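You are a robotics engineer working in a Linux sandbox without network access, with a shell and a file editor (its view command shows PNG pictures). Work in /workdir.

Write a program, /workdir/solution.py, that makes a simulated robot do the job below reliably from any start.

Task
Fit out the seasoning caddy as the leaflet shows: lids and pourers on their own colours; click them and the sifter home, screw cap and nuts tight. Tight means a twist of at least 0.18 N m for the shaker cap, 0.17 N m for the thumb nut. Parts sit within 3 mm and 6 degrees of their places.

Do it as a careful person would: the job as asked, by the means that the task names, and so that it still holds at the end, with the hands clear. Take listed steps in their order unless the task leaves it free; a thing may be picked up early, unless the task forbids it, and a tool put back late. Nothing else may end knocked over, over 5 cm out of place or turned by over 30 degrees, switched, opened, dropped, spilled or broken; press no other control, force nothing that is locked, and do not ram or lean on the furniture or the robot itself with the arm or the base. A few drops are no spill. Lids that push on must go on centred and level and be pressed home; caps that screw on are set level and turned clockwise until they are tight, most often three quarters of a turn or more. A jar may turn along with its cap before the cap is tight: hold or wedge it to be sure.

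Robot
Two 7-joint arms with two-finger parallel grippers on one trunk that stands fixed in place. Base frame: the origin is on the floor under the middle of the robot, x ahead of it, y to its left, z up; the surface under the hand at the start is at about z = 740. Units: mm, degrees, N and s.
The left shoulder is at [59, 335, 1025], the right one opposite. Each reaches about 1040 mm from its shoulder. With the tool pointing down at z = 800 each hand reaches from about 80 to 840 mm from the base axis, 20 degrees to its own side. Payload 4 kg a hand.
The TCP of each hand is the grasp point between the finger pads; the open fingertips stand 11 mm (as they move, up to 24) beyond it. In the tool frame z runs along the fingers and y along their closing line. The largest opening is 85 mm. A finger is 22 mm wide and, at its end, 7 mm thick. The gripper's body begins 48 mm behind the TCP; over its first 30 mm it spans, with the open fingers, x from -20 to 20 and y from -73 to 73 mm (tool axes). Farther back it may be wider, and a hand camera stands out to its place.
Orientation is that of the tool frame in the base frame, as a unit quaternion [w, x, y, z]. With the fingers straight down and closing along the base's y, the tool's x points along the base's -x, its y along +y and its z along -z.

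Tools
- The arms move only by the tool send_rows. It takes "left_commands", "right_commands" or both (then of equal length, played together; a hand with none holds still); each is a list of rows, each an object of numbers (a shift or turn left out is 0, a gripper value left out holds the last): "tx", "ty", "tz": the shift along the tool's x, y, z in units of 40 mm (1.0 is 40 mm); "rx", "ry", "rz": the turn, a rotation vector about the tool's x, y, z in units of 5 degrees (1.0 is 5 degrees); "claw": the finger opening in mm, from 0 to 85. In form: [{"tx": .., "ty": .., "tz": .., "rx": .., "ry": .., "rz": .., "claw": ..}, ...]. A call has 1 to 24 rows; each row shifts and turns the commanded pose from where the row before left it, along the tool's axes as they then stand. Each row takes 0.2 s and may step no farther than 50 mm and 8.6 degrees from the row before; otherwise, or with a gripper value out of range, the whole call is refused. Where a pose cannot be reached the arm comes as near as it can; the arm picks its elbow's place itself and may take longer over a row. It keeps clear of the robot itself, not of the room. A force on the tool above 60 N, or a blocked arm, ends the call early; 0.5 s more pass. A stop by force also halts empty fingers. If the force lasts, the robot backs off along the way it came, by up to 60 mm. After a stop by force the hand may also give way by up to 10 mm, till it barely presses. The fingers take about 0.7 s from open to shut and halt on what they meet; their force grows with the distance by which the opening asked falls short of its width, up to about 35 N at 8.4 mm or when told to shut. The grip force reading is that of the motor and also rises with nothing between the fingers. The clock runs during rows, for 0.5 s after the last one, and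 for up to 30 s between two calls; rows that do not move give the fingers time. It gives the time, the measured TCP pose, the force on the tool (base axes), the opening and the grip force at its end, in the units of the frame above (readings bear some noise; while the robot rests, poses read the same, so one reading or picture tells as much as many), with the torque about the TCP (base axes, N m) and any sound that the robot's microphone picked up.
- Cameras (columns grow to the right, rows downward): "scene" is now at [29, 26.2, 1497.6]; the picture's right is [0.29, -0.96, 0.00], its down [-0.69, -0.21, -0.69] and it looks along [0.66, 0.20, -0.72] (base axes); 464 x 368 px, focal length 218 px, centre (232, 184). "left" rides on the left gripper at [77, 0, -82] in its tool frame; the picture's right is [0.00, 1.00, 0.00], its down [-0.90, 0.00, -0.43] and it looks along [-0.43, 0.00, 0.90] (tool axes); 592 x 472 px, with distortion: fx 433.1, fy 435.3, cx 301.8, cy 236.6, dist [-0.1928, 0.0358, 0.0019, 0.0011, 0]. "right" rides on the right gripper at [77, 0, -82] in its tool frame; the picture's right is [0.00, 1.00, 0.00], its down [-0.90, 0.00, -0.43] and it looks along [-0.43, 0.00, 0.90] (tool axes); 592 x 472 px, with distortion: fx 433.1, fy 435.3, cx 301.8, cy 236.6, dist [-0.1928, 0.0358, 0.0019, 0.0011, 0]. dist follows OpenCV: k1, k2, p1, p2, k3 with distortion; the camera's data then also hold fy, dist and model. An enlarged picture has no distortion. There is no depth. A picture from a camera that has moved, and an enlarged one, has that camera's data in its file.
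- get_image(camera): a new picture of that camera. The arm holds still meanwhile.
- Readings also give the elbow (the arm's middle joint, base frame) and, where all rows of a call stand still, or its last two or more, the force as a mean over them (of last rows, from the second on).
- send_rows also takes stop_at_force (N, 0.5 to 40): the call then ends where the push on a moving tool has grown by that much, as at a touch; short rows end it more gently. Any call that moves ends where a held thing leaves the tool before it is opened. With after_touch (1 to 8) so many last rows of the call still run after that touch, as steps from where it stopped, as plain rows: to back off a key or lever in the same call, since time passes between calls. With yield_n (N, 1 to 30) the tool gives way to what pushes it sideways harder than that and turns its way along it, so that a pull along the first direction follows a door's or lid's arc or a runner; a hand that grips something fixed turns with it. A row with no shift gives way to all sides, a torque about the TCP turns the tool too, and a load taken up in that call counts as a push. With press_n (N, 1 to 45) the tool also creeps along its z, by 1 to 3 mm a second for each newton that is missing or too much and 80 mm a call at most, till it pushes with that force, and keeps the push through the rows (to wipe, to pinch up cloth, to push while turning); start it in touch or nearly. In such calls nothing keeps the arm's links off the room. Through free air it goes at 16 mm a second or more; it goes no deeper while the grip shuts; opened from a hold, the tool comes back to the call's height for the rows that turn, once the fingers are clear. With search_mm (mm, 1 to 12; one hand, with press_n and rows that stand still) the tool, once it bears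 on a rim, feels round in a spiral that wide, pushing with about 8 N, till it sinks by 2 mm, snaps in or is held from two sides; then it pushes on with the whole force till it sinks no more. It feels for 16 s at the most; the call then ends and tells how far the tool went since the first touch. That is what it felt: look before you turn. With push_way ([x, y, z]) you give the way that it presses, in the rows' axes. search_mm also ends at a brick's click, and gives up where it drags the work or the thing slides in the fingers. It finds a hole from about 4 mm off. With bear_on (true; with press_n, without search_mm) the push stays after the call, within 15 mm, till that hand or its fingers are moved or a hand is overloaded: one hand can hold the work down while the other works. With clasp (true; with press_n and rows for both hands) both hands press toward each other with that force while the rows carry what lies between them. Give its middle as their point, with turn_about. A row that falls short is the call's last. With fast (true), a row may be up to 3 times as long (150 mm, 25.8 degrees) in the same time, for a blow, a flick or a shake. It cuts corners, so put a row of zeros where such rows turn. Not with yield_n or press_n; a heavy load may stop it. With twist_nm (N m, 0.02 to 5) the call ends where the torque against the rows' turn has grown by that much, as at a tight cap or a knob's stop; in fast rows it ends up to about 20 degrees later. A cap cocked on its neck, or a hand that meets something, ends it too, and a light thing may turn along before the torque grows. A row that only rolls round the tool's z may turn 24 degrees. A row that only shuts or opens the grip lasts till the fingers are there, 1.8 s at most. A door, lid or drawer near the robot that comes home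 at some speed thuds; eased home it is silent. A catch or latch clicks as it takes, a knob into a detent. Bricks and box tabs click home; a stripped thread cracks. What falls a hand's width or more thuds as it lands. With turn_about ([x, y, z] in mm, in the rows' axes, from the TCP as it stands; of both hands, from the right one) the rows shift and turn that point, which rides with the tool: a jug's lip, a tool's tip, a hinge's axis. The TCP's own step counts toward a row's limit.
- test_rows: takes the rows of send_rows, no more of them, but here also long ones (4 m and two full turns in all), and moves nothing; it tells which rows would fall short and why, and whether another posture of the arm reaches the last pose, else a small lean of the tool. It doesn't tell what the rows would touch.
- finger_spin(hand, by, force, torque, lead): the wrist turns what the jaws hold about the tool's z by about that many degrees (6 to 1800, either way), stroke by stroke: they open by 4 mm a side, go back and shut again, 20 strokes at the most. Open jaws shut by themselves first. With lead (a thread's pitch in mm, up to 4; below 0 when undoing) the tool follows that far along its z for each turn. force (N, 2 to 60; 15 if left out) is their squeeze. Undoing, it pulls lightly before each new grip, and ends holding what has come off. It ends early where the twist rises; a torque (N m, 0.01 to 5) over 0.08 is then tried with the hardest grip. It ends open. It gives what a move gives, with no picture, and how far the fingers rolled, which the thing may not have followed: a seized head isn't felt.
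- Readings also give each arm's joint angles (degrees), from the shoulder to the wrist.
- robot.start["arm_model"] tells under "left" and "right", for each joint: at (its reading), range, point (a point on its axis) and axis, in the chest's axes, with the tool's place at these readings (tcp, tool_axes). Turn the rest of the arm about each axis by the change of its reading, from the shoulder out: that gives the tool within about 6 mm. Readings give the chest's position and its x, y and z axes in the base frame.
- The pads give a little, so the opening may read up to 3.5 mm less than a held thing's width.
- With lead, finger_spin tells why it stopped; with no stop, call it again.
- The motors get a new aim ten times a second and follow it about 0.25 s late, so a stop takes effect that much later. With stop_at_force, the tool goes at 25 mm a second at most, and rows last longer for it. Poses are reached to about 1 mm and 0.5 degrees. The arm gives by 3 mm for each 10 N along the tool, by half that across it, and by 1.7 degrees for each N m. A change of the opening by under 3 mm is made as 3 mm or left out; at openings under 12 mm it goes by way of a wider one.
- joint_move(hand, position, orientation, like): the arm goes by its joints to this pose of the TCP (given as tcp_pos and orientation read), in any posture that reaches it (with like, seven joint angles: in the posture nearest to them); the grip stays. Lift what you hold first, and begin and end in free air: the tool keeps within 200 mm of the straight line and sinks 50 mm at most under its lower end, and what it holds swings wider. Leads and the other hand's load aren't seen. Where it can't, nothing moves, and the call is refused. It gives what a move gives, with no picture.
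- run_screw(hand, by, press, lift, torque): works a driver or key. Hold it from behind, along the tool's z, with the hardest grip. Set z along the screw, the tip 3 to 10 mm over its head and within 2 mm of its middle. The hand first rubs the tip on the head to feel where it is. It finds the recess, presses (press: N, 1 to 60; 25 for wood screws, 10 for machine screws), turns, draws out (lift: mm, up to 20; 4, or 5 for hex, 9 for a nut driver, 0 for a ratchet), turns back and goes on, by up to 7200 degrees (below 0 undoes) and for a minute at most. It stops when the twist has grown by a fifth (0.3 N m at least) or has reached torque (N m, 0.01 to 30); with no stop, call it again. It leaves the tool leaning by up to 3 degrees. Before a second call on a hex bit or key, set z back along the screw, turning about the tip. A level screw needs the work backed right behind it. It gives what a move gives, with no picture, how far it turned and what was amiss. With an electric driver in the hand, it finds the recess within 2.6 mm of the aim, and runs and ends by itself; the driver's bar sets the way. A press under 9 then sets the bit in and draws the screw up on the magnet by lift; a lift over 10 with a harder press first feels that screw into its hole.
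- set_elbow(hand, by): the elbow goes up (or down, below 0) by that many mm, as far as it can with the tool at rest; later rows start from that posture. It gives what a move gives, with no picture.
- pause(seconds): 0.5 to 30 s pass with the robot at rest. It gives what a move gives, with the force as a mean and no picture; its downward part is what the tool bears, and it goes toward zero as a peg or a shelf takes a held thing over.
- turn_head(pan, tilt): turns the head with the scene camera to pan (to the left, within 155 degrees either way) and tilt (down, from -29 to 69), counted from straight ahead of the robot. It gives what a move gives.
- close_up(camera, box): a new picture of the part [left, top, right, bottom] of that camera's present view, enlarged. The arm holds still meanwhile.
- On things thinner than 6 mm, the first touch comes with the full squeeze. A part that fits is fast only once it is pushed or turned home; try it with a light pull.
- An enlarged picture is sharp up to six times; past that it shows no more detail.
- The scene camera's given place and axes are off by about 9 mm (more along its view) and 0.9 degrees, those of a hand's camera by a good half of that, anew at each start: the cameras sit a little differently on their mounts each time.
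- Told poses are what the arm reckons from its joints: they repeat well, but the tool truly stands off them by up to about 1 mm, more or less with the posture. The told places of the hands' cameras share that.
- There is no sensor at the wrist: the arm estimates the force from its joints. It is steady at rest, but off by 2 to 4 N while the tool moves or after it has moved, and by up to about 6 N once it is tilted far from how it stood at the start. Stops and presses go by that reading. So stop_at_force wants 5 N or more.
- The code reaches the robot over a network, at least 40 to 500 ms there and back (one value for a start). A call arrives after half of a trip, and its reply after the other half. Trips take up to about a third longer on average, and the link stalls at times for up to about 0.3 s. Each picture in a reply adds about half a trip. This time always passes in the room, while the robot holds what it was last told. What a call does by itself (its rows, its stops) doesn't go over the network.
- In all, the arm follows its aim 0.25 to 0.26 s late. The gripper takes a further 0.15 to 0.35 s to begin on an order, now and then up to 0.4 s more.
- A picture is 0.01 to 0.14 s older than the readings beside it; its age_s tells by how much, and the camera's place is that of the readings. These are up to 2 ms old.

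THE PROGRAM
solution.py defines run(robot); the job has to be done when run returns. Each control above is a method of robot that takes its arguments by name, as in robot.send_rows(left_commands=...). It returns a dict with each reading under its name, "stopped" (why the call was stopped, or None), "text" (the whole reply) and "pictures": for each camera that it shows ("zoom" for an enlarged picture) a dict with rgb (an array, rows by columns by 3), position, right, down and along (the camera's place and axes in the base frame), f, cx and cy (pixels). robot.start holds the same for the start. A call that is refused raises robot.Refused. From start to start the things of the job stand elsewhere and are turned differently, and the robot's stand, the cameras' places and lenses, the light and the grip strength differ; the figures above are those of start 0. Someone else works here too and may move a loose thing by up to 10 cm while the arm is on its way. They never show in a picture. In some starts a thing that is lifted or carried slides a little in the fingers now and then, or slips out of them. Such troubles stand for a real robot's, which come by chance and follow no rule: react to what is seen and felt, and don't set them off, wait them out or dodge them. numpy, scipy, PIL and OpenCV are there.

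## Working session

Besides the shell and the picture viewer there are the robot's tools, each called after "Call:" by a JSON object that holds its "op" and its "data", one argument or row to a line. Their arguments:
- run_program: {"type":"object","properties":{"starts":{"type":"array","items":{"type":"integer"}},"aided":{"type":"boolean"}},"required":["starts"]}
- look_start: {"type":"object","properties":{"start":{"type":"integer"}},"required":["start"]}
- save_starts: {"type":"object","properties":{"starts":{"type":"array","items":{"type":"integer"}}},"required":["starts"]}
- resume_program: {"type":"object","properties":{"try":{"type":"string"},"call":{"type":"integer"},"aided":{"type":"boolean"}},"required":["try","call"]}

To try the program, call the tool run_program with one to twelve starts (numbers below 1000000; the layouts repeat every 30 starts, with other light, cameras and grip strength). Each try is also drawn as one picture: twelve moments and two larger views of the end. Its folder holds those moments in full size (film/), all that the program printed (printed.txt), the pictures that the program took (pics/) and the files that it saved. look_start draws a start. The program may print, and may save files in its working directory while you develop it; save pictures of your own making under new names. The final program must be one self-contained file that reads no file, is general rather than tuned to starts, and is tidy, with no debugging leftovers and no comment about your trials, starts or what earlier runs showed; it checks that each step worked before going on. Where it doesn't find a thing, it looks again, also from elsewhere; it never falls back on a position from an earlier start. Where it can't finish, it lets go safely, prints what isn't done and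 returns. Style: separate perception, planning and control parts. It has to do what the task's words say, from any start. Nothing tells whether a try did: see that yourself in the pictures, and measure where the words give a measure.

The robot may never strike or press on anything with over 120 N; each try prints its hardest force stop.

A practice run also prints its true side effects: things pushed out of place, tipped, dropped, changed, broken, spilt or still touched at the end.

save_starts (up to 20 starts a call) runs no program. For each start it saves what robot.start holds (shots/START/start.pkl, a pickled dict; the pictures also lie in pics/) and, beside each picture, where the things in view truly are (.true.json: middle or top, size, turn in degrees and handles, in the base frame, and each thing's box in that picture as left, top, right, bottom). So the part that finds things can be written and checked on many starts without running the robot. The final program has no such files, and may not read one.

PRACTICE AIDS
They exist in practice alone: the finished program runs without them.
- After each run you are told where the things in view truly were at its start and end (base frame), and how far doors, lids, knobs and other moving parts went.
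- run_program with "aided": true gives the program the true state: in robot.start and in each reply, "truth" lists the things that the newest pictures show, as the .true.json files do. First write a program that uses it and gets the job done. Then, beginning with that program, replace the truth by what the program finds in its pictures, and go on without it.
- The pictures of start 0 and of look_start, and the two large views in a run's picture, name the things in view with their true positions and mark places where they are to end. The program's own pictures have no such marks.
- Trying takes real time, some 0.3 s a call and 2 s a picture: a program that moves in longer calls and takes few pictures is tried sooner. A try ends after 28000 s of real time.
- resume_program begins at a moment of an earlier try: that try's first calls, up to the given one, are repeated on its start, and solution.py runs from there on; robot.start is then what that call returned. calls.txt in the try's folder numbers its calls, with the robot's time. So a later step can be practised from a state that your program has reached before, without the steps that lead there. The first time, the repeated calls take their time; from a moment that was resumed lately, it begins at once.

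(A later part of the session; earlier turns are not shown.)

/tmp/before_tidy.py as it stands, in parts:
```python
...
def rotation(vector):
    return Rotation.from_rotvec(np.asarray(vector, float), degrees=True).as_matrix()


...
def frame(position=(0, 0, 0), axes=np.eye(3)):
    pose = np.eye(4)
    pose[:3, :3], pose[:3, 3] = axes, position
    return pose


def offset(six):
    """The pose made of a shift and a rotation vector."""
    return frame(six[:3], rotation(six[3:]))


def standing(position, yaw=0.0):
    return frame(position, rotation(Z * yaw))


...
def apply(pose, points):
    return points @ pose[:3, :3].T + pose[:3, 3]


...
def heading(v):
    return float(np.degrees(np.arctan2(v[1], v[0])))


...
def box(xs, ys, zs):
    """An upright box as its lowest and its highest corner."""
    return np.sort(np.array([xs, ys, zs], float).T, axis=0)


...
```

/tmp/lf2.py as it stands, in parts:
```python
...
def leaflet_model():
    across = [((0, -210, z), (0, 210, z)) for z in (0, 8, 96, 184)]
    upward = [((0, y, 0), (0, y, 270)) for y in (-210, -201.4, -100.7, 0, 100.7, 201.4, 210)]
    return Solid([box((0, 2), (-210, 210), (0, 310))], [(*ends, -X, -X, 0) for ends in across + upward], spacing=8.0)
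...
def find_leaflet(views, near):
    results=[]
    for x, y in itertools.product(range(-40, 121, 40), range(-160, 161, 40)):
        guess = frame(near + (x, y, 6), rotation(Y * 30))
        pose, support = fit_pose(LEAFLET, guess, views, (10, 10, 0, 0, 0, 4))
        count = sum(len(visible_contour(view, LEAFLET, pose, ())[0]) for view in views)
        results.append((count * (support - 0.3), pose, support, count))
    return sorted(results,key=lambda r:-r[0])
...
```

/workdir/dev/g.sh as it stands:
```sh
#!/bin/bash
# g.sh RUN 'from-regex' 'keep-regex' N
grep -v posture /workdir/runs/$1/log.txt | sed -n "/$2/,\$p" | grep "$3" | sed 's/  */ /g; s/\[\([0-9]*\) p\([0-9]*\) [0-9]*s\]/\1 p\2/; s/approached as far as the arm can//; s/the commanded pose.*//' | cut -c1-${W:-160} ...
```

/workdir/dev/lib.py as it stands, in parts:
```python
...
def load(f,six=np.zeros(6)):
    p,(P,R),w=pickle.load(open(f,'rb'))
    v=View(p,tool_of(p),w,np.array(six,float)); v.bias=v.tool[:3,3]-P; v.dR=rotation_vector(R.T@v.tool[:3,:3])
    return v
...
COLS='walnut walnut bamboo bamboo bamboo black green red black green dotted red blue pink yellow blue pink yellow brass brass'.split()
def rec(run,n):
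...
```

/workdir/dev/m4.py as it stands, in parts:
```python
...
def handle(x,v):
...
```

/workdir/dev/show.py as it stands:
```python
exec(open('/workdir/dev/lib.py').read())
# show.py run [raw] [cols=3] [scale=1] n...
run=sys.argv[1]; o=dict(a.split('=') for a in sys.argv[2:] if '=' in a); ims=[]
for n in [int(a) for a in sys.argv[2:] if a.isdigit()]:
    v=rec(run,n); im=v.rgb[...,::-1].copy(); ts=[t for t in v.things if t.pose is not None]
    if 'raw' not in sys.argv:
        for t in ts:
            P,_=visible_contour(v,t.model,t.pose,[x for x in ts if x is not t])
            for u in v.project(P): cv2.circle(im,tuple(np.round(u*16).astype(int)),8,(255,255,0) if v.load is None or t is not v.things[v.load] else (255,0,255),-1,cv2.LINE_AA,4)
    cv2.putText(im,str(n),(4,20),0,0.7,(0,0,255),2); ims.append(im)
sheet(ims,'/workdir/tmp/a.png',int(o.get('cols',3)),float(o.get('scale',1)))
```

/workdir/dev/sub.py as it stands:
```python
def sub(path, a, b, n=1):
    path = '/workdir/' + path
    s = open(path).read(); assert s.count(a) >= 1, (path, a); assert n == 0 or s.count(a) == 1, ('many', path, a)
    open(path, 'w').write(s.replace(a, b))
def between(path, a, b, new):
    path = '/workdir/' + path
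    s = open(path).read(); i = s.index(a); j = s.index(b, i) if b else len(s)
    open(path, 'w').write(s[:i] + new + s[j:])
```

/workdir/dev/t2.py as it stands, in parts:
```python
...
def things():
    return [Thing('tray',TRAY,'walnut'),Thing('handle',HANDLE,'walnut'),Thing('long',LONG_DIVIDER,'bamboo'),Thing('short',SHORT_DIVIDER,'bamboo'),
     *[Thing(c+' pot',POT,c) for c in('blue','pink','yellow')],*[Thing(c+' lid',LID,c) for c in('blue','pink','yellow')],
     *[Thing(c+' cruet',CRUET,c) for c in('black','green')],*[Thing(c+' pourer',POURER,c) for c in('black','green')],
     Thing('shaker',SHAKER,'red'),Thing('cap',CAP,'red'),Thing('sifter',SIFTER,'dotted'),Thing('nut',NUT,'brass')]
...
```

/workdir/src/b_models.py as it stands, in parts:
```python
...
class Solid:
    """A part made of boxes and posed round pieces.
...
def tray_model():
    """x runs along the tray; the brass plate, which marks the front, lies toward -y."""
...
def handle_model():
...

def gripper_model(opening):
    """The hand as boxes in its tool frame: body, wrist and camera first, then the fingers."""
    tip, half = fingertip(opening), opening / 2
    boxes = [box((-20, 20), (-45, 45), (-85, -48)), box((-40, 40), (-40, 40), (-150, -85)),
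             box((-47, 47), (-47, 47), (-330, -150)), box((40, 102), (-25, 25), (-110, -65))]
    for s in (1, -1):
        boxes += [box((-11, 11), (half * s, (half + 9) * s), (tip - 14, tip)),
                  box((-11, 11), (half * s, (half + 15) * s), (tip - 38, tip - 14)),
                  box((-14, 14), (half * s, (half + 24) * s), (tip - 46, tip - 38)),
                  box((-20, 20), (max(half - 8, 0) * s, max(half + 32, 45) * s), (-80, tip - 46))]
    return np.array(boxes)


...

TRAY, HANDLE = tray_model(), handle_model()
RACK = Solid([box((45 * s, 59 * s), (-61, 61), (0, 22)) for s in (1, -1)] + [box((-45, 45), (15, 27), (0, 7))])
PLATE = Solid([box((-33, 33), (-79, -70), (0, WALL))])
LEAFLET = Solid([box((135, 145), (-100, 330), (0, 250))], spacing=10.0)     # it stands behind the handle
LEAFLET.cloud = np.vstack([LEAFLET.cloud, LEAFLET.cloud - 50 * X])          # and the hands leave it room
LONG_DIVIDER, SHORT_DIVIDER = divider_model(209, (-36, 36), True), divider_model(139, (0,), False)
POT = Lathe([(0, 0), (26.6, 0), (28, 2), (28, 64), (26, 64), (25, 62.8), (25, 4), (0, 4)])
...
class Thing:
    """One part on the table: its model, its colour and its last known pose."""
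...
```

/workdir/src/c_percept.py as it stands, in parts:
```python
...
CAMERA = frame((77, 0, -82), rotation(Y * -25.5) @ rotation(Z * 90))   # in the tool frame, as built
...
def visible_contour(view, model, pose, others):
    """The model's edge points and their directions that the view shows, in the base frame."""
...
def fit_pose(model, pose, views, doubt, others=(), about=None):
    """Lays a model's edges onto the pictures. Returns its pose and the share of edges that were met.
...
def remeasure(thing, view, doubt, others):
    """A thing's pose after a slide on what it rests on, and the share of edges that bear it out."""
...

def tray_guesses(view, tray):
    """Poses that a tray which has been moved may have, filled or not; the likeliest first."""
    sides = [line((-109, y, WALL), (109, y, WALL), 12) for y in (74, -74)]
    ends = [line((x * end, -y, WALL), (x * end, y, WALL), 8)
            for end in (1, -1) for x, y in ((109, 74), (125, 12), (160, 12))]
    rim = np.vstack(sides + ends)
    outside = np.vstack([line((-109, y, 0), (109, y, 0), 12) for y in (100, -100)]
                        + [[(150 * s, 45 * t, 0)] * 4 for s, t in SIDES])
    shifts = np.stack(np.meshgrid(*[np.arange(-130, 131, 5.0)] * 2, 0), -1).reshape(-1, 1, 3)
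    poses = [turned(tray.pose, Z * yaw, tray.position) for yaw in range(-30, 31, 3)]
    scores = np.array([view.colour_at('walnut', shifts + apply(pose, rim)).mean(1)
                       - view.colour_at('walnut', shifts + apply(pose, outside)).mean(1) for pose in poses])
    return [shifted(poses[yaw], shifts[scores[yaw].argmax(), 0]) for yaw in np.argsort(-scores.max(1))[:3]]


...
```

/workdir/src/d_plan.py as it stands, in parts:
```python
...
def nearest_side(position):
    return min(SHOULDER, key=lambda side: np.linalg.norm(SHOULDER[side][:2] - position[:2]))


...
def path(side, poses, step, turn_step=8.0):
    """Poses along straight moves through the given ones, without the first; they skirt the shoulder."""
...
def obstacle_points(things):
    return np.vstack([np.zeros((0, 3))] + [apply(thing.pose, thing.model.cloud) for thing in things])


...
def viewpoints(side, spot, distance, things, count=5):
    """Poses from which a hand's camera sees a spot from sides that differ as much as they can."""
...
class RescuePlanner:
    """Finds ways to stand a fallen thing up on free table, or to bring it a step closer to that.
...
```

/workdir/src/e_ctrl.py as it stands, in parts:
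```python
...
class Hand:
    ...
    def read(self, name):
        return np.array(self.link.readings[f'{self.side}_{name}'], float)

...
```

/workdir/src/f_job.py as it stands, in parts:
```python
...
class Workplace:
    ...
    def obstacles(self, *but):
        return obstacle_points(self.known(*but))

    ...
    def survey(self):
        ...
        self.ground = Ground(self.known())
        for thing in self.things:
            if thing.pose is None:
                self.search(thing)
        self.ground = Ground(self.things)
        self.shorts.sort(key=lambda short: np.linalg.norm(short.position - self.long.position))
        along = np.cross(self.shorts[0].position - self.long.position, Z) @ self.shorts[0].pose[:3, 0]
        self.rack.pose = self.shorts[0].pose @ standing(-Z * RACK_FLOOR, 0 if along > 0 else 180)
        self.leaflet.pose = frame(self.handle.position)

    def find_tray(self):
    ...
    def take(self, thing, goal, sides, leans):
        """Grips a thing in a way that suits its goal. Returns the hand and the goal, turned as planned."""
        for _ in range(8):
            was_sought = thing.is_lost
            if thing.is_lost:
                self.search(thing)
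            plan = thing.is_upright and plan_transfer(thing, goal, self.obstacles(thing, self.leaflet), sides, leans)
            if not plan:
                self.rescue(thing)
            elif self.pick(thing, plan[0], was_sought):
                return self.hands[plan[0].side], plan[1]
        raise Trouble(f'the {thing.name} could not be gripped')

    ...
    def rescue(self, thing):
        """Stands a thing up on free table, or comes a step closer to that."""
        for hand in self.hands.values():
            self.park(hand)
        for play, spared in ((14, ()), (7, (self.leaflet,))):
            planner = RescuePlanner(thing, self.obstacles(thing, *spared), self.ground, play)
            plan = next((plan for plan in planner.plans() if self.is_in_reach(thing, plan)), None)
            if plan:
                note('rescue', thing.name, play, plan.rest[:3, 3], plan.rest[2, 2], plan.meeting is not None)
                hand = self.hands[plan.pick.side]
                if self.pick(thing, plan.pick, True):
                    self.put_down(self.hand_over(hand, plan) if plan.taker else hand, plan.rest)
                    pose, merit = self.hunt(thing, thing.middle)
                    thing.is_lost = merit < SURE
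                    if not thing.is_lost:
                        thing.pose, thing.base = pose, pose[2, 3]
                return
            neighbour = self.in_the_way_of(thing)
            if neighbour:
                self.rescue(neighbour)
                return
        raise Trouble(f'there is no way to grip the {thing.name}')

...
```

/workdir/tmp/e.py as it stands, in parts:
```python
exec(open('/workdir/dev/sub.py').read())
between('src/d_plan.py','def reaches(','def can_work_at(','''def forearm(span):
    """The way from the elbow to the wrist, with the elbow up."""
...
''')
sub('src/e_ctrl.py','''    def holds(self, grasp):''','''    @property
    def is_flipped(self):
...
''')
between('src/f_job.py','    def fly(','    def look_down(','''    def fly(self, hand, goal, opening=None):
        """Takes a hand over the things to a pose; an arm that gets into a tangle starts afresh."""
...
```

View /workdir/tmp/a.png

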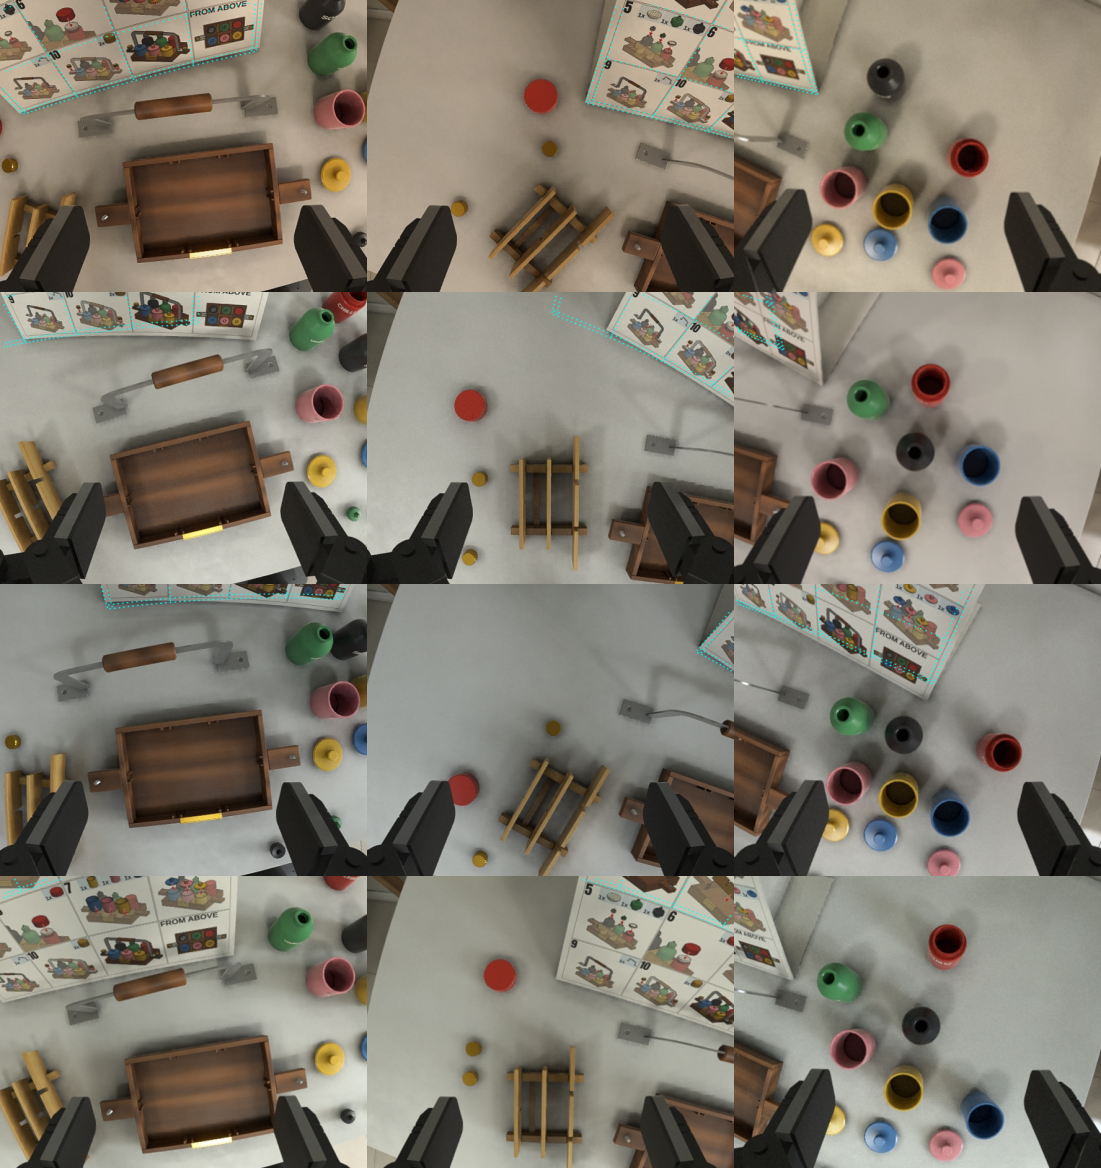

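```bash
cd /workdir; cat > /tmp/e3.py <<'EOF'
exec(open('/workdir/dev/sub.py').read())
J, P, C, E, M = 'src/f_job.py', 'src/d_plan.py', 'src/c_percept.py', 'src/e_ctrl.py', 'src/b_models.py'
between(M, "LEAFLET = Solid([box((135", "LONG_DIVIDER, SHORT_DIVIDER =", "")
sub(M, "TRAY, HANDLE = tray_model(), handle_model()\n", "TRAY, HANDLE, LEAFLET = tray_model(), handle_model(), leaflet_model()\n")
sub(M, "def gripper_model(opening):", '''def leaflet_model():
    """The sheet with the frames that are printed on it; it faces -x."""
    across = [((0, -210, z), (0, 210, z)) for z in (0, 8, 96, 184)]
    upward = [((0, y, 0), (0, y, 270)) for y in (-210, -201.4, -100.7, 0, 100.7, 201.4, 210)]
    return Solid([box((0, 2), (-210, 210), (0, 310))], [(*ends, -X, -X, 0) for ends in across + upward], spacing=8.0)


def gripper_model(opening):''')
sub(C, "def tray_guesses(view, tray):", '''def find_leaflet(views, behind):
    """The pose of the leaflet, which leans on its stand somewhere behind a spot; None if the views don't show it."""
    def fit(guess):
        pose, support = fit_pose(LEAFLET, guess, views, (10, 10, 0, 0, 0, 4))
        return sum(len(visible_contour(view, LEAFLET, pose, ())[0]) for view in views) * (support - 0.4), pose

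    guesses = [standing(behind + (x, y, 6), yaw) @ frame(axes=rotation(Y * 30))
               for x in range(20, 221, 40) for y in range(-200, 201, 40) for yaw in (-12, 0, 12)]
    likeliest = sorted(map(fit, guesses), key=lambda result: -result[0])[:6]
    merit, pose = max((fit(pose) for _, pose in likeliest), key=lambda result: result[0])
    note('leaflet', merit, pose[:3, 3] - behind, pose[:3, 3], heading(pose[:3, 1]) - 90)
    return pose if merit > 20 else None


def tray_guesses(view, tray):''')
sub(J, "        self.leaflet.pose = frame(self.handle.position)\n", "        self.leaflet.pose = find_leaflet(views, self.handle.position)\n")
EOF
python3 /tmp/e3.py; cat > /tmp/lf4.py <<'EOF'
exec(open('/workdir/dev/lib.py').read())
def note(*a): print(r,*[np.round(x) if not isinstance(x,str) else x for x in a],end=' ')
for r in sorted(glob.glob('/workdir/runs/03[89]*')+glob.glob('/workdir/runs/04[01]*'))[int(sys.argv[1])::2]:
    r=os.path.basename(r); views=[rec(r,n) for n in (1,8,9,14,15)]; v=rec(r,17)
    views[0].pose=views[0].tool@CAMERA@offset(pickle.load(open(f'/workdir/runs/{r}/v/009.pkl','rb'))['mount'])
    t=time.time(); p=find_leaflet(views,v.things[1].position)
    gaps=[] if p is None else sorted((round(KDTree(apply(p,LEAFLET.cloud)).query(obstacle_points([x]))[0].min()),x.name) for x in v.things)[:2]
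    print(gaps,'t %.0f'%(time.time()-t),flush=True)
EOF
export OMP_NUM_THREADS=1 OPENBLAS_NUM_THREADS=1; python3 /tmp/lf4.py 0 > /tmp/o0 & python3 /tmp/lf4.py 1 > /tmp/o1; wait; cat /tmp/o0 /tmp/o1 | sort | sed 's/  */ /g'
```

```text
038_start12 leaflet 84.0 [144. 3. 6.] [896. 185. 746.] -0.0 [(55, '7'), (65, '6')] t 13
038_start14 leaflet 142.0 [100. -90. 6.] [877. 155. 746.] -9.0 [(48, '6'), (53, '5')] t 14
038_start16 leaflet 88.0 [113. 78. 6.] [860. 278. 746.] 8.0 [(48, '2'), (75, '3')] t 14
038_start3 leaflet 62.0 [135. -83. 6.] [894. 134. 746.] -6.0 [(42, '5'), (84, '6')] t 14
039_start30 leaflet 92.0 [107. 64. 6.] [875. 272. 746.] -5.0 [(80, '1'), (100, '6')] t 12
039_start31 leaflet 101.0 [ 97. -53. 6.] [892. 130. 746.] -7.0 [(52, '1'), (68, '5')] t 11
039_start32 leaflet 139.0 [ 93. -44. 6.] [876. 145. 746.] 1.0 [(36, '6'), (71, '1')] t 12
039_start33 leaflet 122.0 [135. -85. 6.] [894. 136. 746.] -6.0 [(40, '5'), (83, '6')] t 13
039_start34 leaflet 100.0 [74. 55. 6.] [804. 260. 746.] 2.0 [(39, '1'), (45, '11')] t 14
039_start35 leaflet 165.0 [88. 53. 6.] [850. 299. 746.] -5.0 [(52, '6'), (66, '1')] t 12
039_start36 leaflet 131.0 [109. 70. 6.] [870. 251. 746.] -14.0 [(34, '1'), (63, '6')] t 14
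039_start37 leaflet 80.0 [ 95. -152. 6.] [876. 83. 746.] -13.0 [(35, '5'), (48, '6')] t 13
039_start38 leaflet 119.0 [145. -85. 6.] [881. 129. 746.] 0.0 [(47, '5'), (92, '6')] t 15
039_start39 leaflet 119.0 [99. 43. 6.] [886. 250. 746.] -0.0 [(65, '2'), (71, '1')] t 12
040_start40 leaflet 97.0 [94. 94. 6.] [883. 277. 746.] -3.0 [(60, '1'), (87, '5')] t 12
040_start41 leaflet 140.0 [104. -4. 6.] [855. 246. 746.] -11.0 [(53, '1'), (71, '6')] t 14
040_start42 leaflet 67.0 [145. 6. 6.] [897. 190. 746.] 1.0 [(59, '7'), (68, '6')] t 14
040_start43 leaflet 149.0 [96. 35. 6.] [843. 241. 746.] -8.0 [(39, '6'), (64, '1')] t 15
040_start44 leaflet 148.0 [100. -91. 6.] [878. 155. 746.] -9.0 [(49, '6'), (53, '5')] t 13
040_start45 leaflet 127.0 [44. 76. 6.] [790. 309. 746.] -2.0 [(19, '1'), (64, '6')] t 15
040_start46 leaflet 101.0 [114. 75. 6.] [860. 276. 746.] 8.0 [(48, '2'), (75, '3')] t 15
041_start44 leaflet 123.0 [100. -90. 6.] [878. 155. 746.] -10.0 [(48, '6'), (53, '5')] t 14
041_start46 leaflet 110.0 [114. 74. 6.] [860. 275. 746.] 8.0 [(48, '2'), (75, '3')] t 16
041_start47 leaflet 84.0 [93. 20. 6.] [874. 267. 746.] -5.0 [(66, '6'), (71, '1')] t 14
041_start48 leaflet 132.0 [168. 21. 6.] [882. 211. 746.] 5.0 [(40, '11'), (81, '6')] t 17
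```

```bash
cd /workdir; cat > /tmp/e4.py <<'EOF'
exec(open('/workdir/dev/sub.py').read())
J = 'src/f_job.py'
sub(J, "self.obstacles(thing, self.leaflet), sides, leans)", "self.obstacles(thing), sides, leans)")
sub(J, "        for play, spared in ((14, ()), (7, (self.leaflet,))):\n            planner = RescuePlanner(thing, self.obstacles(thing, *spared), self.ground, play)\n",
       "        for play in (14, 7):\n            planner = RescuePlanner(thing, self.obstacles(thing), self.ground, play)\n")
EOF
python3 /tmp/e4.py; cat > /tmp/vp.py <<'EOF'
exec(open('/workdir/dev/lib.py').read())
v=rec('041_start48',58); L=Thing('leaflet',LEAFLET,'printed'); L.pose=frame((882,211,746),rotation(Z*5)@rotation(Y*30))
cap=v.things[11]; others=[t for t in v.things if t is not cap]+[L]
print('refresh',remeasure(cap,v,2.5,others)[1])
ys=range(750,-400,-100); print('    ',*['%4d'%y for y in ys])
for x in (1000,950,900,850,800,700,600,500,420):
    print('%4d'%x,*['%4d'%len(viewpoints(nearest_side(np.array([x,y,760.])),np.array([x,y,760.]),287,others)) for y in ys])
P=[]
import json
for s in range(20):
    for r in glob.glob(f'/workdir/runs/*_start{s}/cp0.pkl')[:1]+glob.glob(f'/workdir/runs/*_start{s+30}/cp0.pkl')[:1]:
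        P.append([p[:2,3] for p in pickle.load(open(r,'rb'))['poses'][:20]])
P=np.array(P); print(len(P))
for i in range(20): print(i,COLS[i],P[:,i].min(0).round(),P[:,i].max(0).round())
EOF
python3 /tmp/vp.py
```

```text
refresh 0.5651824547985398
      750  650  550  450  350  250  150   50  -50 -150 -250 -350
1000    1    0    2    2    1    2    2    0    0    3    3    3
 950    0    3    3    5    5    5    3    3    3    3    5    5
 900    3    5    5    5    5    5    5    5    5    5    5    5
 850    5    5    5    5    5    5    5    5    5    5    5    5
 800    5    5    5    5    5    5    5    5    5    5    5    5
 700    5    5    5    5    5    5    5    5    5    5    5    5
 600    5    5    5    5    5    5    5    5    5    5    5    5
 500    5    5    5    5    5    5    5    5    5    5    5    5
 420    5    5    5    5    5    5    5    5    5    5    5    5
36
0 walnut [561. 185.] [618. 224.]
1 walnut [714. 181.] [795. 251.]
2 bamboo [535. 425.] [719. 454.]
3 bamboo [551. 466.] [735. 529.]
4 bamboo [543. 468.] [727. 538.]
5 black [ 761. -177.] [893. -46.]
6 green [753. -57.] [814.  23.]
7 red [ 769. -256.] [901. -84.]
8 black [442. -59.] [532.  87.]
9 green [ 454. -131.] [543.  -0.]
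10 dotted [ 460. -241.] [ 561. -124.]
11 red [589. 476.] [834. 666.]
12 blue [ 664. -256.] [ 768. -150.]
13 pink [662. -49.] [711.  -1.]
14 yellow [ 661. -164.] [ 749. -100.]
15 blue [ 572. -134.] [ 622. -108.]
16 pink [ 570. -259.] [ 682. -207.]
17 yellow [575. -37.] [623.  -3.]
18 brass [460. 472.] [756. 652.]
19 brass [451. 472.] [745. 641.]
```

```bash
cd /workdir; W=190 dev/g.sh 041_start48 'step 16' '.' 150 | grep -v "test_rows\|UNFOLD"
```

```text
770 p188 =========== step 16 handle call 770 real 1677
773 p189 refresh tray [ 0.03 -0.11 0. ] -0.01 0.84
773 p189 refresh black cruet [-0.52 0.19 0. ] -0.00 0.52
773 p189 refresh green cruet [-0.52 0.2 0. ] -0.00 0.53
773 p189 refresh shaker [ 0.81 -0.27 0. ] -0.00 0.57
773 p189 refresh blue pot [ 0.02 -0.03 0. ] -0.00 0.60
773 p189 refresh pink pot [-0.78 0.15 0. ] 0.00 0.59
773 p189 refresh yellow pot [ 0.04 -1.22 0. ] -0.00 0.62
773 p189 jars [-0.69 -0.59] [-0.78 0.3 ] [-0.27 1.3 ] [3.4 5.62] [-0.9 0.66] [-0.94 -0.96]
783 p190 refresh tray [-0.11 0.26 0. ] 0.01 0.85
783 p190 refresh black cruet [ 0.12 -0.05 0. ] -0.00 0.52
783 p190 refresh green cruet [ 0. -0.01 0. ] -0.00 0.55
783 p190 refresh shaker [0.01 0.03 0. ] -0.00 0.57
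783 p190 refresh blue pot [0.48 0.21 0. ] -0.00 0.59
783 p190 refresh pink pot [ 0.03 -0.06 0. ] -0.00 0.60
783 p190 refresh yellow pot [ 0.03 -0. 0. ] -0.00 0.61
783 p190 jars [-0.56 -0.64] [-0.78 0.29] [-0.26 1.33] [0.48 0.21] [-0.87 0.6 ] [-0.91 -0.97]
783 p190 pick handle left 22 [711.77 190.15 862.1 91.46 0.26 -10. ]
785 p191 refresh handle [-1.28 -0.17 0. ] 0.00 0.66
788 p191 grip 21.20 35.0
789 p192 refresh handle [0.03 1.39 0. ] 0.20 0.49
789 p192 held [-0.88 0.03 0.04]
792 p192 INJECT handle 6 8 [601.66 185.48 884.86]
793 p192 <send_rows> None | heard: thud, thud
794 p192 TROUBLE the left hand was stopped (injected): the held thing left the tool
797 p193 refresh tray [0.09 0.21 0. ] 0.11 0.86
799 p194 refresh tray [-0.05 -0.02 0. ] -0.00 0.85
799 p194 refresh black cruet [ 0.24 -0.26 0. ] -0.00 0.52
799 p194 refresh green cruet [ 0.19 -0.32 0. ] -0.00 0.53
799 p194 refresh shaker [6.18 3.61 0. ] -0.00 0.61
799 p194 refresh blue pot [ 0.27 -0.17 0. ] -0.00 0.58
799 p194 refresh pink pot [ 0.1 -0.15 0. ] -0.00 0.62
799 p194 refresh yellow pot [-0.05 -0.42 0. ] -0.00 0.61
799 p194 jars [-0.32 -0.9 ] [-0.58 -0.02] [5.92 4.94] [0.75 0.05] [-0.77 0.44] [-0.95 -1.39]
803 p194 <send_rows> None | heard: pop
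809 p195 refresh tray [-0.03 -0.1 0. ] 0.01 0.84
809 p195 refresh black cruet [0.14 0.11 0. ] -0.00 0.51
809 p195 refresh green cruet [ 0.03 -0.01 0. ] -0.00 0.54
809 p195 refresh shaker [0.64 1.19 0. ] -0.00 0.53
809 p195 refresh blue pot [-0.08 0.07 0. ] -0.00 0.59
809 p195 refresh pink pot [-0.02 0.01 0. ] -0.00 0.59
809 p195 refresh yellow pot [-0.11 -0.08 0. ] -0.00 0.57
809 p195 jars [-0.18 -0.8 ] [-0.55 -0.03] [0.64 1.19] [0.67 0.12] [-0.8 0.45] [-1.06 -1.47]
819 p196 refresh tray [-0.02 0.13 0. ] 0.01 0.84
819 p196 refresh black cruet [-0.19 -0.03 0. ] -0.00 0.52
819 p196 refresh green cruet [-0. -0.02 0. ] -0.00 0.52
819 p196 refresh shaker [-0. -0.06 0. ] -0.00 0.55
819 p196 refresh blue pot [ 0.07 -0.03 0. ] -0.00 0.58
819 p196 refresh pink pot [-0.01 -0.08 0. ] 0.00 0.59
819 p196 refresh yellow pot [-0.47 -0.53 0. ] -0.00 0.60
819 p196 jars [-0.37 -0.82] [-0.55 -0.05] [0.64 1.13] [0.74 0.09] [-0.81 0.37] [-0.47 -0.53]
819 p196 SHIFT handle [569.84 179.79 740. ] [605.92 161.72 740. ]
822 p197 refresh tray [-9.79 7.11 0. ] 1.01 0.20
837 p202 hunt handle [747.5 185.75 760. ] 5 0.60 [862.19 188.28 754. ] 90.00 [([801.0, 186.0, 752.0], -89.0, 92)]
842 p202 rescue handle 7 [ 509.01 -143.91 740. ] 1.00 False
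842 p202 pick handle left 18 [786.33 297.86 767.01 181.47 1.16 -44.99]
845 p203 refresh handle [-0. -0.08 0. ] 0.09 0.68
848 p203 grip 2.80 30.8
849 p204 refresh handle [ 0. -0.08 0. ] -0.03 0.84
849 p204 held [-0.14 -0.13 -0.88]
856 p204 <send_rows> stopped in row 7 (left hand): the force on the tool changed by as much as was asked; 
856 p204 down [ 0.03 -0.86 4.83] [-0.4 2.5 -3.2]
877 p208 <send_rows> None | right hand out of reach, : row 7 (row 7: joint 1 at its end (1 is at the shoulder); short by 7.0 mm and 2.0 degrees)
878 p208 <send_rows> None | right hand out of reach, : row 1 (row 1: joint 1 at its end (1 is at the shoulder); short by 8.0 mm and 2.0 degrees)
879 p208 <send_rows> None | right hand out of reach, : row 1 (row 1: joint 1 at its end (1 is at the shoulder); short by 7.0 mm and 2.0 degrees)
880 p209 hunt handle [ 509.01 -143.91 801.41] 5 0.65 [ 505.8 -144.81 740. ] 0.00 [([506.0, -145.0, 801.0], 93.0, 0)]
880 p209 pick handle left 22 [ 504.02 -144.91 862.1 93.2 0.56 -9.98]
885 p210 refresh handle [0.15 0.08 0. ] 0.04 0.67
888 p210 grip 21.20 34.4
889 p211 refresh handle [0.13 1.24 0. ] 0.20 0.49
889 p211 held [-1.29 0.02 0.12]
893 p212 refresh tray [0.73 4.16 0. ] 0.47 0.09
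896 p213 refresh tray [-2.95 -0.99 0. ] -0.30 0.17
896 p213 refresh tray [-2.19 21.52 0. ] 0.07 0.19
896 p213 refresh tray [1.05 9.07 0. ] -3.94 0.59
900 p214 refresh tray [2.87 5.17 0. ] -0.09 0.84
902 p215 refresh tray [0.16 0.45 0. ] -0.01 0.91
904 p215 miss [ 1.69 -0.07 -0.1 ] [ 0.04 -0.78 -0.17]
906 p215 miss [ 0.98 -0.78 0.79] [-0.26 -0.18 -0.16]
908 p215 miss [ 0.95 -0.04 -0.62] [ 0. -0.2 -0.06]
912 p216 side view [-0.1 -0.04 -0.33]
913 p216 <send_rows> None | right hand out of reach, : row 8 (row 8: joint 1 at its end (1 is at the shoulder); short by 10.0 mm and 4.0 degrees)
914 p217 side view [-0.33 0.1 -0.25]
915 p217 <send_rows> None | right hand out of reach, : row 1 (row 1: joint 1 at its end (1 is at the shoulder); short by 32.0 mm and 4.0 degrees)
916 p218 side view [-0.34 -0.14 -0.23]
918 p218 holes [ 7.28 0.23 27.01] [ 7.6 0.96 13.3 ]
921 p219 side view [-0.53 0.06 -0.39]
922 p219 <send_rows> None | right hand out of reach, : row 8 (row 8: joint 1 at its end (1 is at the shoulder); short by 7.0 mm and 4.0 degrees)
923 p220 side view [-0.39 -0.25 -0.42]
924 p220 <send_rows> None | right hand out of reach, : row 1 (row 1: joint 1 at its end (1 is at the shoulder); short by 29.0 mm and 4.0 degrees)
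925 p221 side view [-0.37 -0.26 -0.36]
928 p221 holes [ 0.93 4.58 20.97] [ 0.97 8.81 23.72]
931 p222 side view [-0.6 -0.22 -0.13]
932 p222 <send_rows> None | right hand out of reach, : row 8 (row 8: joint 1 at its end (1 is at the shoulder); short by 7.0 mm and 4.0 degrees)
933 p223 side view [-0.9 -0.13 -0.78]
934 p223 <send_rows> None | right hand out of reach, : row 1 (row 1: joint 1 at its end (1 is at the shoulder); short by 32.0 mm and 4.0 degrees)
935 p224 side view [-0.56 -0.22 -0.6 ]
937 p224 holes [-1.39 7.53 31.33] [-1.18 1.05 22.17]
940 p224 spiral [2.87 1.69 6.14] [2.1 4.8 9.4]
942 p224 <send_rows> stopped in row 5 (left hand): the force on the tool changed by as much as was asked; 
942 p224 down [ 6.59 1.46 13.08] [-0.5 0.7 -1.3]
942 p224 TROUBLE the handle did not go down
947 p224 down [-0.72 0.28 -1.07] [-1. -1.5 2.5]
953 p225 refresh tray [-1.45 -2.27 0. ] 0.54 0.75
955 p226 refresh tray [0.05 0.2 0. ] 0.01 0.75
955 p226 refresh black cruet [-0.16 0.38 0. ] 0.00 0.51
955 p226 refresh green cruet [-0.09 0.42 0. ] 0.00 0.53
955 p226 refresh shaker [-0.1 0.64 0. ] 0.00 0.51
955 p226 refresh blue pot [5.36 0.44 0. ] 0.00 0.21
955 p226 refresh pink pot [-0.03 0.6 0. ] 0.00 0.59
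955 p226 refresh yellow pot [-0.12 -4.61 0. ] 0.00 0.64
955 p226 jars [-0.83 -0.22] [-0.62 0.59] [0.94 1.41] [-0.62 1.26] [-0.77 -4.91]
965 p227 refresh tray [0.11 0.05 0. ] 0.01 0.74
965 p227 refresh black cruet [-0.03 0.04 0. ] 0.00 0.52
965 p227 refresh green cruet [-0.06 -0.01 0. ] 0.00 0.54
965 p227 refresh shaker [-0.01 0.01 0. ] 0.00 0.51
965 p227 refresh blue pot [5.92 0.4 0. ] 0.00 0.23
965 p227 refresh pink pot [-0.08 -0.06 0. ] 0.00 0.59
965 p227 refresh yellow pot [ 0.69 -0.18 0. ] 0.00 0.64
965 p227 jars [-0.86 -0.18] [-0.68 0.59] [0.93 1.42] [-0.71 1.2 ] [ 0.69 -0.18]
965 p227 pick handle left 22 [ 504.31 -143.59 862.1 93.44 0.6 -9.98]
968 p228 refresh handle [-2.3 -0.35 0. ] -0.04 0.67
971 p228 grip 21.60 34.8
972 p229 refresh handle [-0.78 1.47 0. ] 0.26 0.48
972 p229 held [-1.47 0.02 0.53]
977 p230 refresh tray [-0.47 -0.8 0. ] -0.05 0.81
979 p230 miss [-2.35 0.87 0.96] [0.11 0.74 0.04]
981 p230 miss [-1.22 1.19 0.66] [ 0.24 0.5 -0.1 ]
983 p230 miss [-0.67 -0.03 0.77] [ 0.05 0.2 -0.33]
985 p231 side view [-0.1 1.44 -0.26]
986 p231 <send_rows> None | right hand out of reach, : row 8 (row 8: joint 1 at its end (1 is at the shoulder); short by 7.0 mm and 4.0 degrees)
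987 p232 side view [ 0.06 1.56 -0.48]
988 p232 <send_rows> None | right hand out of reach, : row 1 (row 1: joint 1 at its end (1 is at the shoulder); short by 32.0 mm and 4.0 degrees)
989 p233 side view [ 0.09 1.51 -0.47]
991 p233 holes [-2.53 7.94 16.58] [-2.24 6.19 29.75]
994 p234 side view [-0.21 1.22 -0.25]
995 p234 <send_rows> None | right hand out of reach, : row 8 (row 8: joint 1 at its end (1 is at the shoulder); short by 7.0 mm and 4.0 degrees)
996 p235 side view [-0.06 1.44 -0.31]
997 p235 <send_rows> None | right hand out of reach, : row 1 (row 1: joint 1 at its end (1 is at the shoulder); short by 32.0 mm and 4.0 degrees)
998 p236 side view [-0. 1.45 -0.31]
1000 p236 holes [-4.79 -0.45 15.54] [-4.46 5.32 28.4 ]
1003 p237 side view [-0.35 1.18 -0.37]
1004 p237 <send_rows> None | right hand out of reach, : row 8 (row 8: joint 1 at its end (1 is at the shoulder); short by 7.0 mm and 4.0 degrees)
1005 p238 side view [-0.47 1.06 -0.2 ]
1006 p238 <send_rows> None | right hand out of reach, : row 1 (row 1: joint 1 at its end (1 is at the shoulder); short by 32.0 mm and 4.0 degrees)
1007 p239 side view [-0.49 0.98 -0.19]
1010 p239 holes [-5.41 -1.07 15.2 ] [-5.12 3.28 27.55]
1013 p239 spiral [1.15 0.89 7.04] [ 2.5 3.4 12. ]
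1015 p239 <send_rows> stopped in row 5 (left hand): the force on the tool changed by as much as was asked; 
```

```bash
cd /workdir; python3 dev/show.py 041_start48 cols=3 scale=0.8 211 215 216 217 218 222 231 232 233; grep "p21[0-5] .*posture\|p230 .*posture\|p192 .*posture" runs/041_start48/log.txt
```

```text
[789 p192 1296s]   posture left -51 [ -8  62 -57  61  57  71  46] -61 57
[885 p210 1480s]   posture left -21 [ 41  48 -25  56  28  75  22] -24 72
[889 p211 1485s]   posture left -20 [ 41  54 -23  61  30  65  21] -25 62
[893 p212 1491s]   posture left -17 [  5  34 -26  77  22  66  44] -46 63
[896 p213 1495s]   posture left -6 [  4  16 -16  96   7  43  -5] 15 42
[900 p214 1501s]   posture left -3 [ -5  10 -12 104   3  41  -2] 15 40
[902 p215 1505s]   posture left -19 [-21  29 -36  87  17  60  96] -93 58
[977 p230 1630s]   posture left 12 [ 15  42  17  58  -8  90 -67] 88 90
```

View /workdir/tmp/a.png

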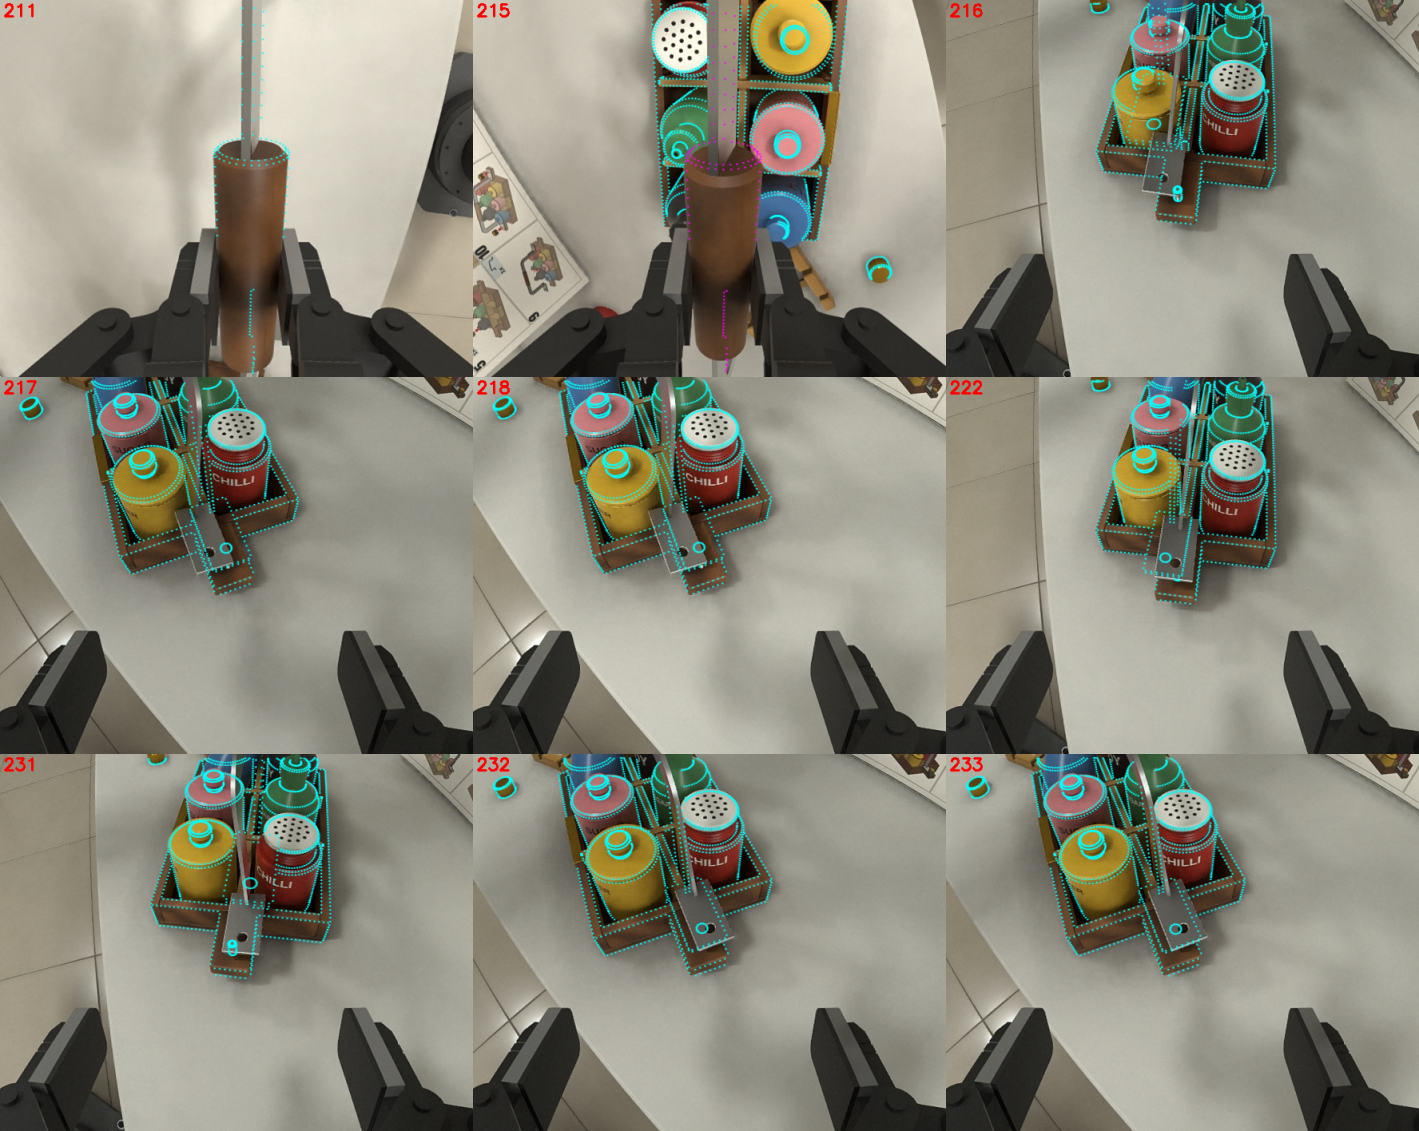

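```bash
cd /workdir; grep "posture right" runs/041_start48/log.txt | tail -42 | cut -c1-100 | sed 's/  */ /g' | awk 'NR<=12 || NR%6==0'; echo; for r in runs/039* runs/040* runs/041*; do echo -n "$(basename $r): "; sed -n '/step 16/,/step 17/p' $r/log.txt | grep "posture right\|holes\|TROUBLE\|UNFOLD" | awk '/posture/{gsub(/[\[\]]/," "); printf "%s/%s ", $6, $7} /holes/{printf "H "} /TROUBLE/{printf "T "} /UNFOLD/{printf "U "}' | cut -c1-200; echo; done; W=170 dev/g.sh 041_start48 '^.1015' 'TROUBLE\|refresh tray\|stopped\|heard\|holes\|down\|spiral' 50
```

```text
[719 p182 1197s] posture right -2 [14 46 4 92 -7 38 24] 1 38
[723 p183 1204s] posture right 3 [46 56 0 40 -1 79 14] -2 80
[866 p205 1424s] posture right -12 [ 25 31 22 63 -11 88 -48] -71 87
[869 p206 1428s] posture right -15 [ 90 32 29 93 36 77 -118] -98 85
[872 p207 1433s] posture right -1 [ 50 2 30 106 -2 47 3] -15 47
[875 p208 1436s] posture right 43 [ 82 -35 88 128 -23 34 88] 33 44
[880 p209 1442s] posture right 67 [175 -52 95 60 54 102 0] 15 87
[912 p216 1520s] posture right 75 [153 -74 96 119 108 26 -36] 18 -14
[914 p217 1522s] posture right 80 [175 -75 90 129 130 75 -89] -15 -29
[916 p218 1524s] posture right 77 [175 -73 91 130 130 74 -91] -15 -29
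[921 p219 1534s] posture right 107 [156 -97 73 119 108 56 -23] 18 -14
[923 p220 1537s] posture right 77 [175 -74 91 130 131 74 -90] -14 -30
[987 p232 1643s] posture right 74 [175 -71 94 130 131 72 -93] -15 -30
[1005 p238 1672s] posture right 72 [175 -70 94 130 131 71 -94] -14 -30
[1099 p258 1838s] posture right 36 [ 28 50 -40 32 30 104 47] 43 101
[1174 p272 1996s] posture right 57 [ 59 76 -59 61 -52 -91 69] -63 11
[1198 p278 2042s] posture right 56 [ 59 76 -58 62 -53 -91 69] -63 11

039_start30: 57/-8 55/-27 59/27 U H 

039_start31: 41/-14 64/-21 67/32 U H 

039_start32: 31/-11 70/-22 71/31 U H 34/-12 70/-22 72/31 U H 

039_start33: 63/-29 37/0 43/47 U H 

039_start34: 70/-30 29/4 34/49 U H 33/-18 67/-13 67/37 U H 

039_start35: 
039_start36: T T T T T T T 

039_start37: T -7/36 -21/55 12/8 53/-34 45/-17 23/4 30/1 14/-17 24/-19 6/-41 T 19/24 0/40 24/-1 64/-36 60/-19 32/-1 42/-3 25/-28 38/-25 16/-63 T 29/20 10/33 30/-5 71/-37 66/-20 35/-3 46/-4 30/-30 44/-27 23/-67 T 3

039_start38: 
039_start39: T 55/-33 41/11 45/49 U H 

040_start40: T -9/7 -6/18 -37/94 H T 3/4 5/5 -38/95 H 

040_start41: T -26/31 -33/135 -12/72 -9/9 -28/42 -11/14 -25/73 -137/99 H 

040_start42: T 9/-2 -3/24 -41/95 H 

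040_start43: T -15/28 -23/85 -10/74 1/28 39/-54 -10/66 -13/62 4/17 1/68 2/5 8/12 42/-64 71/-18 38/-14 39/41 U H 

040_start44: T T 18/31 2/43 26/6 66/-27 62/-8 27/1 19/-22 35/-2 10/-52 31/-23 T 26/29 10/38 32/3 70/-27 67/-8 31/-1 25/-28 41/-3 15/-62 37/-25 T 26/29 47/0 79/-25 37/26 18/33 38/1 75/-27 72/-8 37/-4 31/-30 29/28 4

040_start45: T -7/23 -11/78 -2/63 1/27 22/-53 54/-28 50/-11 54/41 U H 

040_start46: T 27/29 28/30 U T 21/31 24/31 U T 17/32 19/32 U T 11/35 13/34 U T 

041_start44: T -27/33 -35/94 -14/90 -8/46 3/-20 28/-22 44/19 48/53 U H 

041_start46: T -22/103 6/19 22/-31 43/-35 29/23 4/17 2/65 12/-3 51/-48 32/22 35/4 35/4 -2/60 -1/70 6/4 10/17 39/-51 63/-23 41/-8 46/44 U H 

041_start47: T -18/30 -27/87 -12/78 -1/31 36/-53 15/13 7/52 20/-13 57/-72 43/19 15/15 15/15 57/-31 38/15 43/53 U H 

041_start48: T -12/25 -15/90 -1/50 43/82 67/175 75/153 80/175 77/175 H 107/156 77/175 77/175 H 108/156 78/175 78/175 H T 109/156 74/175 74/175 H 106/155 72/175 72/175 H 103/154 72/175 73/175 H T T U 3/23 1/72 12/6

1015 p239 <send_rows> stopped in row 5 (left hand): the force on the tool changed by as much as was asked; 
1015 p239 down [ 2.82 0.11 17.23] [2.9 1. 1.7]
1015 p239 TROUBLE the handle did not go down
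1021 p239 <send_rows> stopped in row 7 (left hand): the force on the tool changed by as much as was asked; 
1021 p239 down [ 0.84 -0.37 3.54] [-0.4 0.4 -3.2]
1026 p240 refresh tray [-1.88 -0.55 0. ] 0.71 0.82
1028 p241 refresh tray [-0.01 0.18 0. ] -0.03 0.83
1037 p243 <send_rows> stopped in row 10 (left hand): the held thing left the tool; 
1037 p243 TROUBLE the left hand was stopped in row 10 (left hand): the held thing left the tool
1040 p244 refresh tray [-0.03 0.17 0. ] 0.04 0.82
1042 p245 refresh tray [ 0.13 -0.23 0. ] -0.03 0.82
1045 p246 refresh tray [-1.3 0.7 0. ] -0.01 0.83
1075 p253 <send_rows> stopped in row 7 (left hand): the force on the tool changed by as much as was asked; 
1075 p253 down [-0.05 -0.64 1.11] [-0.8 -0.3 3.4]
1113 p261 refresh tray [ 1.15 -1.33 0. ] -0.01 0.89
1130 p264 holes [-1.11 1.85 23.95] [-1.1 -0.66 25.45]
1133 p264 spiral [1.51 1.67 3.51] [1.1 4.4 6. ]
1135 p264 down [ 5.29 0.02 13.72] [ 1.8 3.1 22. ]
1135 p264 TROUBLE the handle did not go down
1141 p264 down [-0.48 1.1 -0.09] [-2.8 0.6 5.4]
1147 p265 refresh tray [-2.27 -0.81 0. ] 0.83 0.84
1149 p266 refresh tray [-0.25 -0.08 0. ] -0.01 0.84
1160 p269 refresh tray [-0.05 -0.45 0. ] 0.07 0.88
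1179 p272 holes [-2.75 -1.19 21.58] [-2.71 -1.66 26.83]
1191 p275 holes [-3.07 1.24 19.13] [-3.03 1.14 24.17]
1203 p278 holes [-1.51 0.93 19.64] [-1.45 1.1 25.36]
1206 p278 spiral [2.14 2.09 5.44] [1.1 3.6 7.6]
1207 p278 <send_rows> stopped in row 2 (left hand): the force on the tool changed by as much as was asked; 
1207 p278 down [ 1.78 1.21 13.65] [ 0.3 0.3 -1.9]
1207 p278 TROUBLE the handle did not go down
1213 p278 <send_rows> stopped in row 7 (left hand): the force on the tool changed by as much as was asked; 
1213 p278 down [-0.82 0.34 1.04] [-1.1 0.2 -2.8]
```

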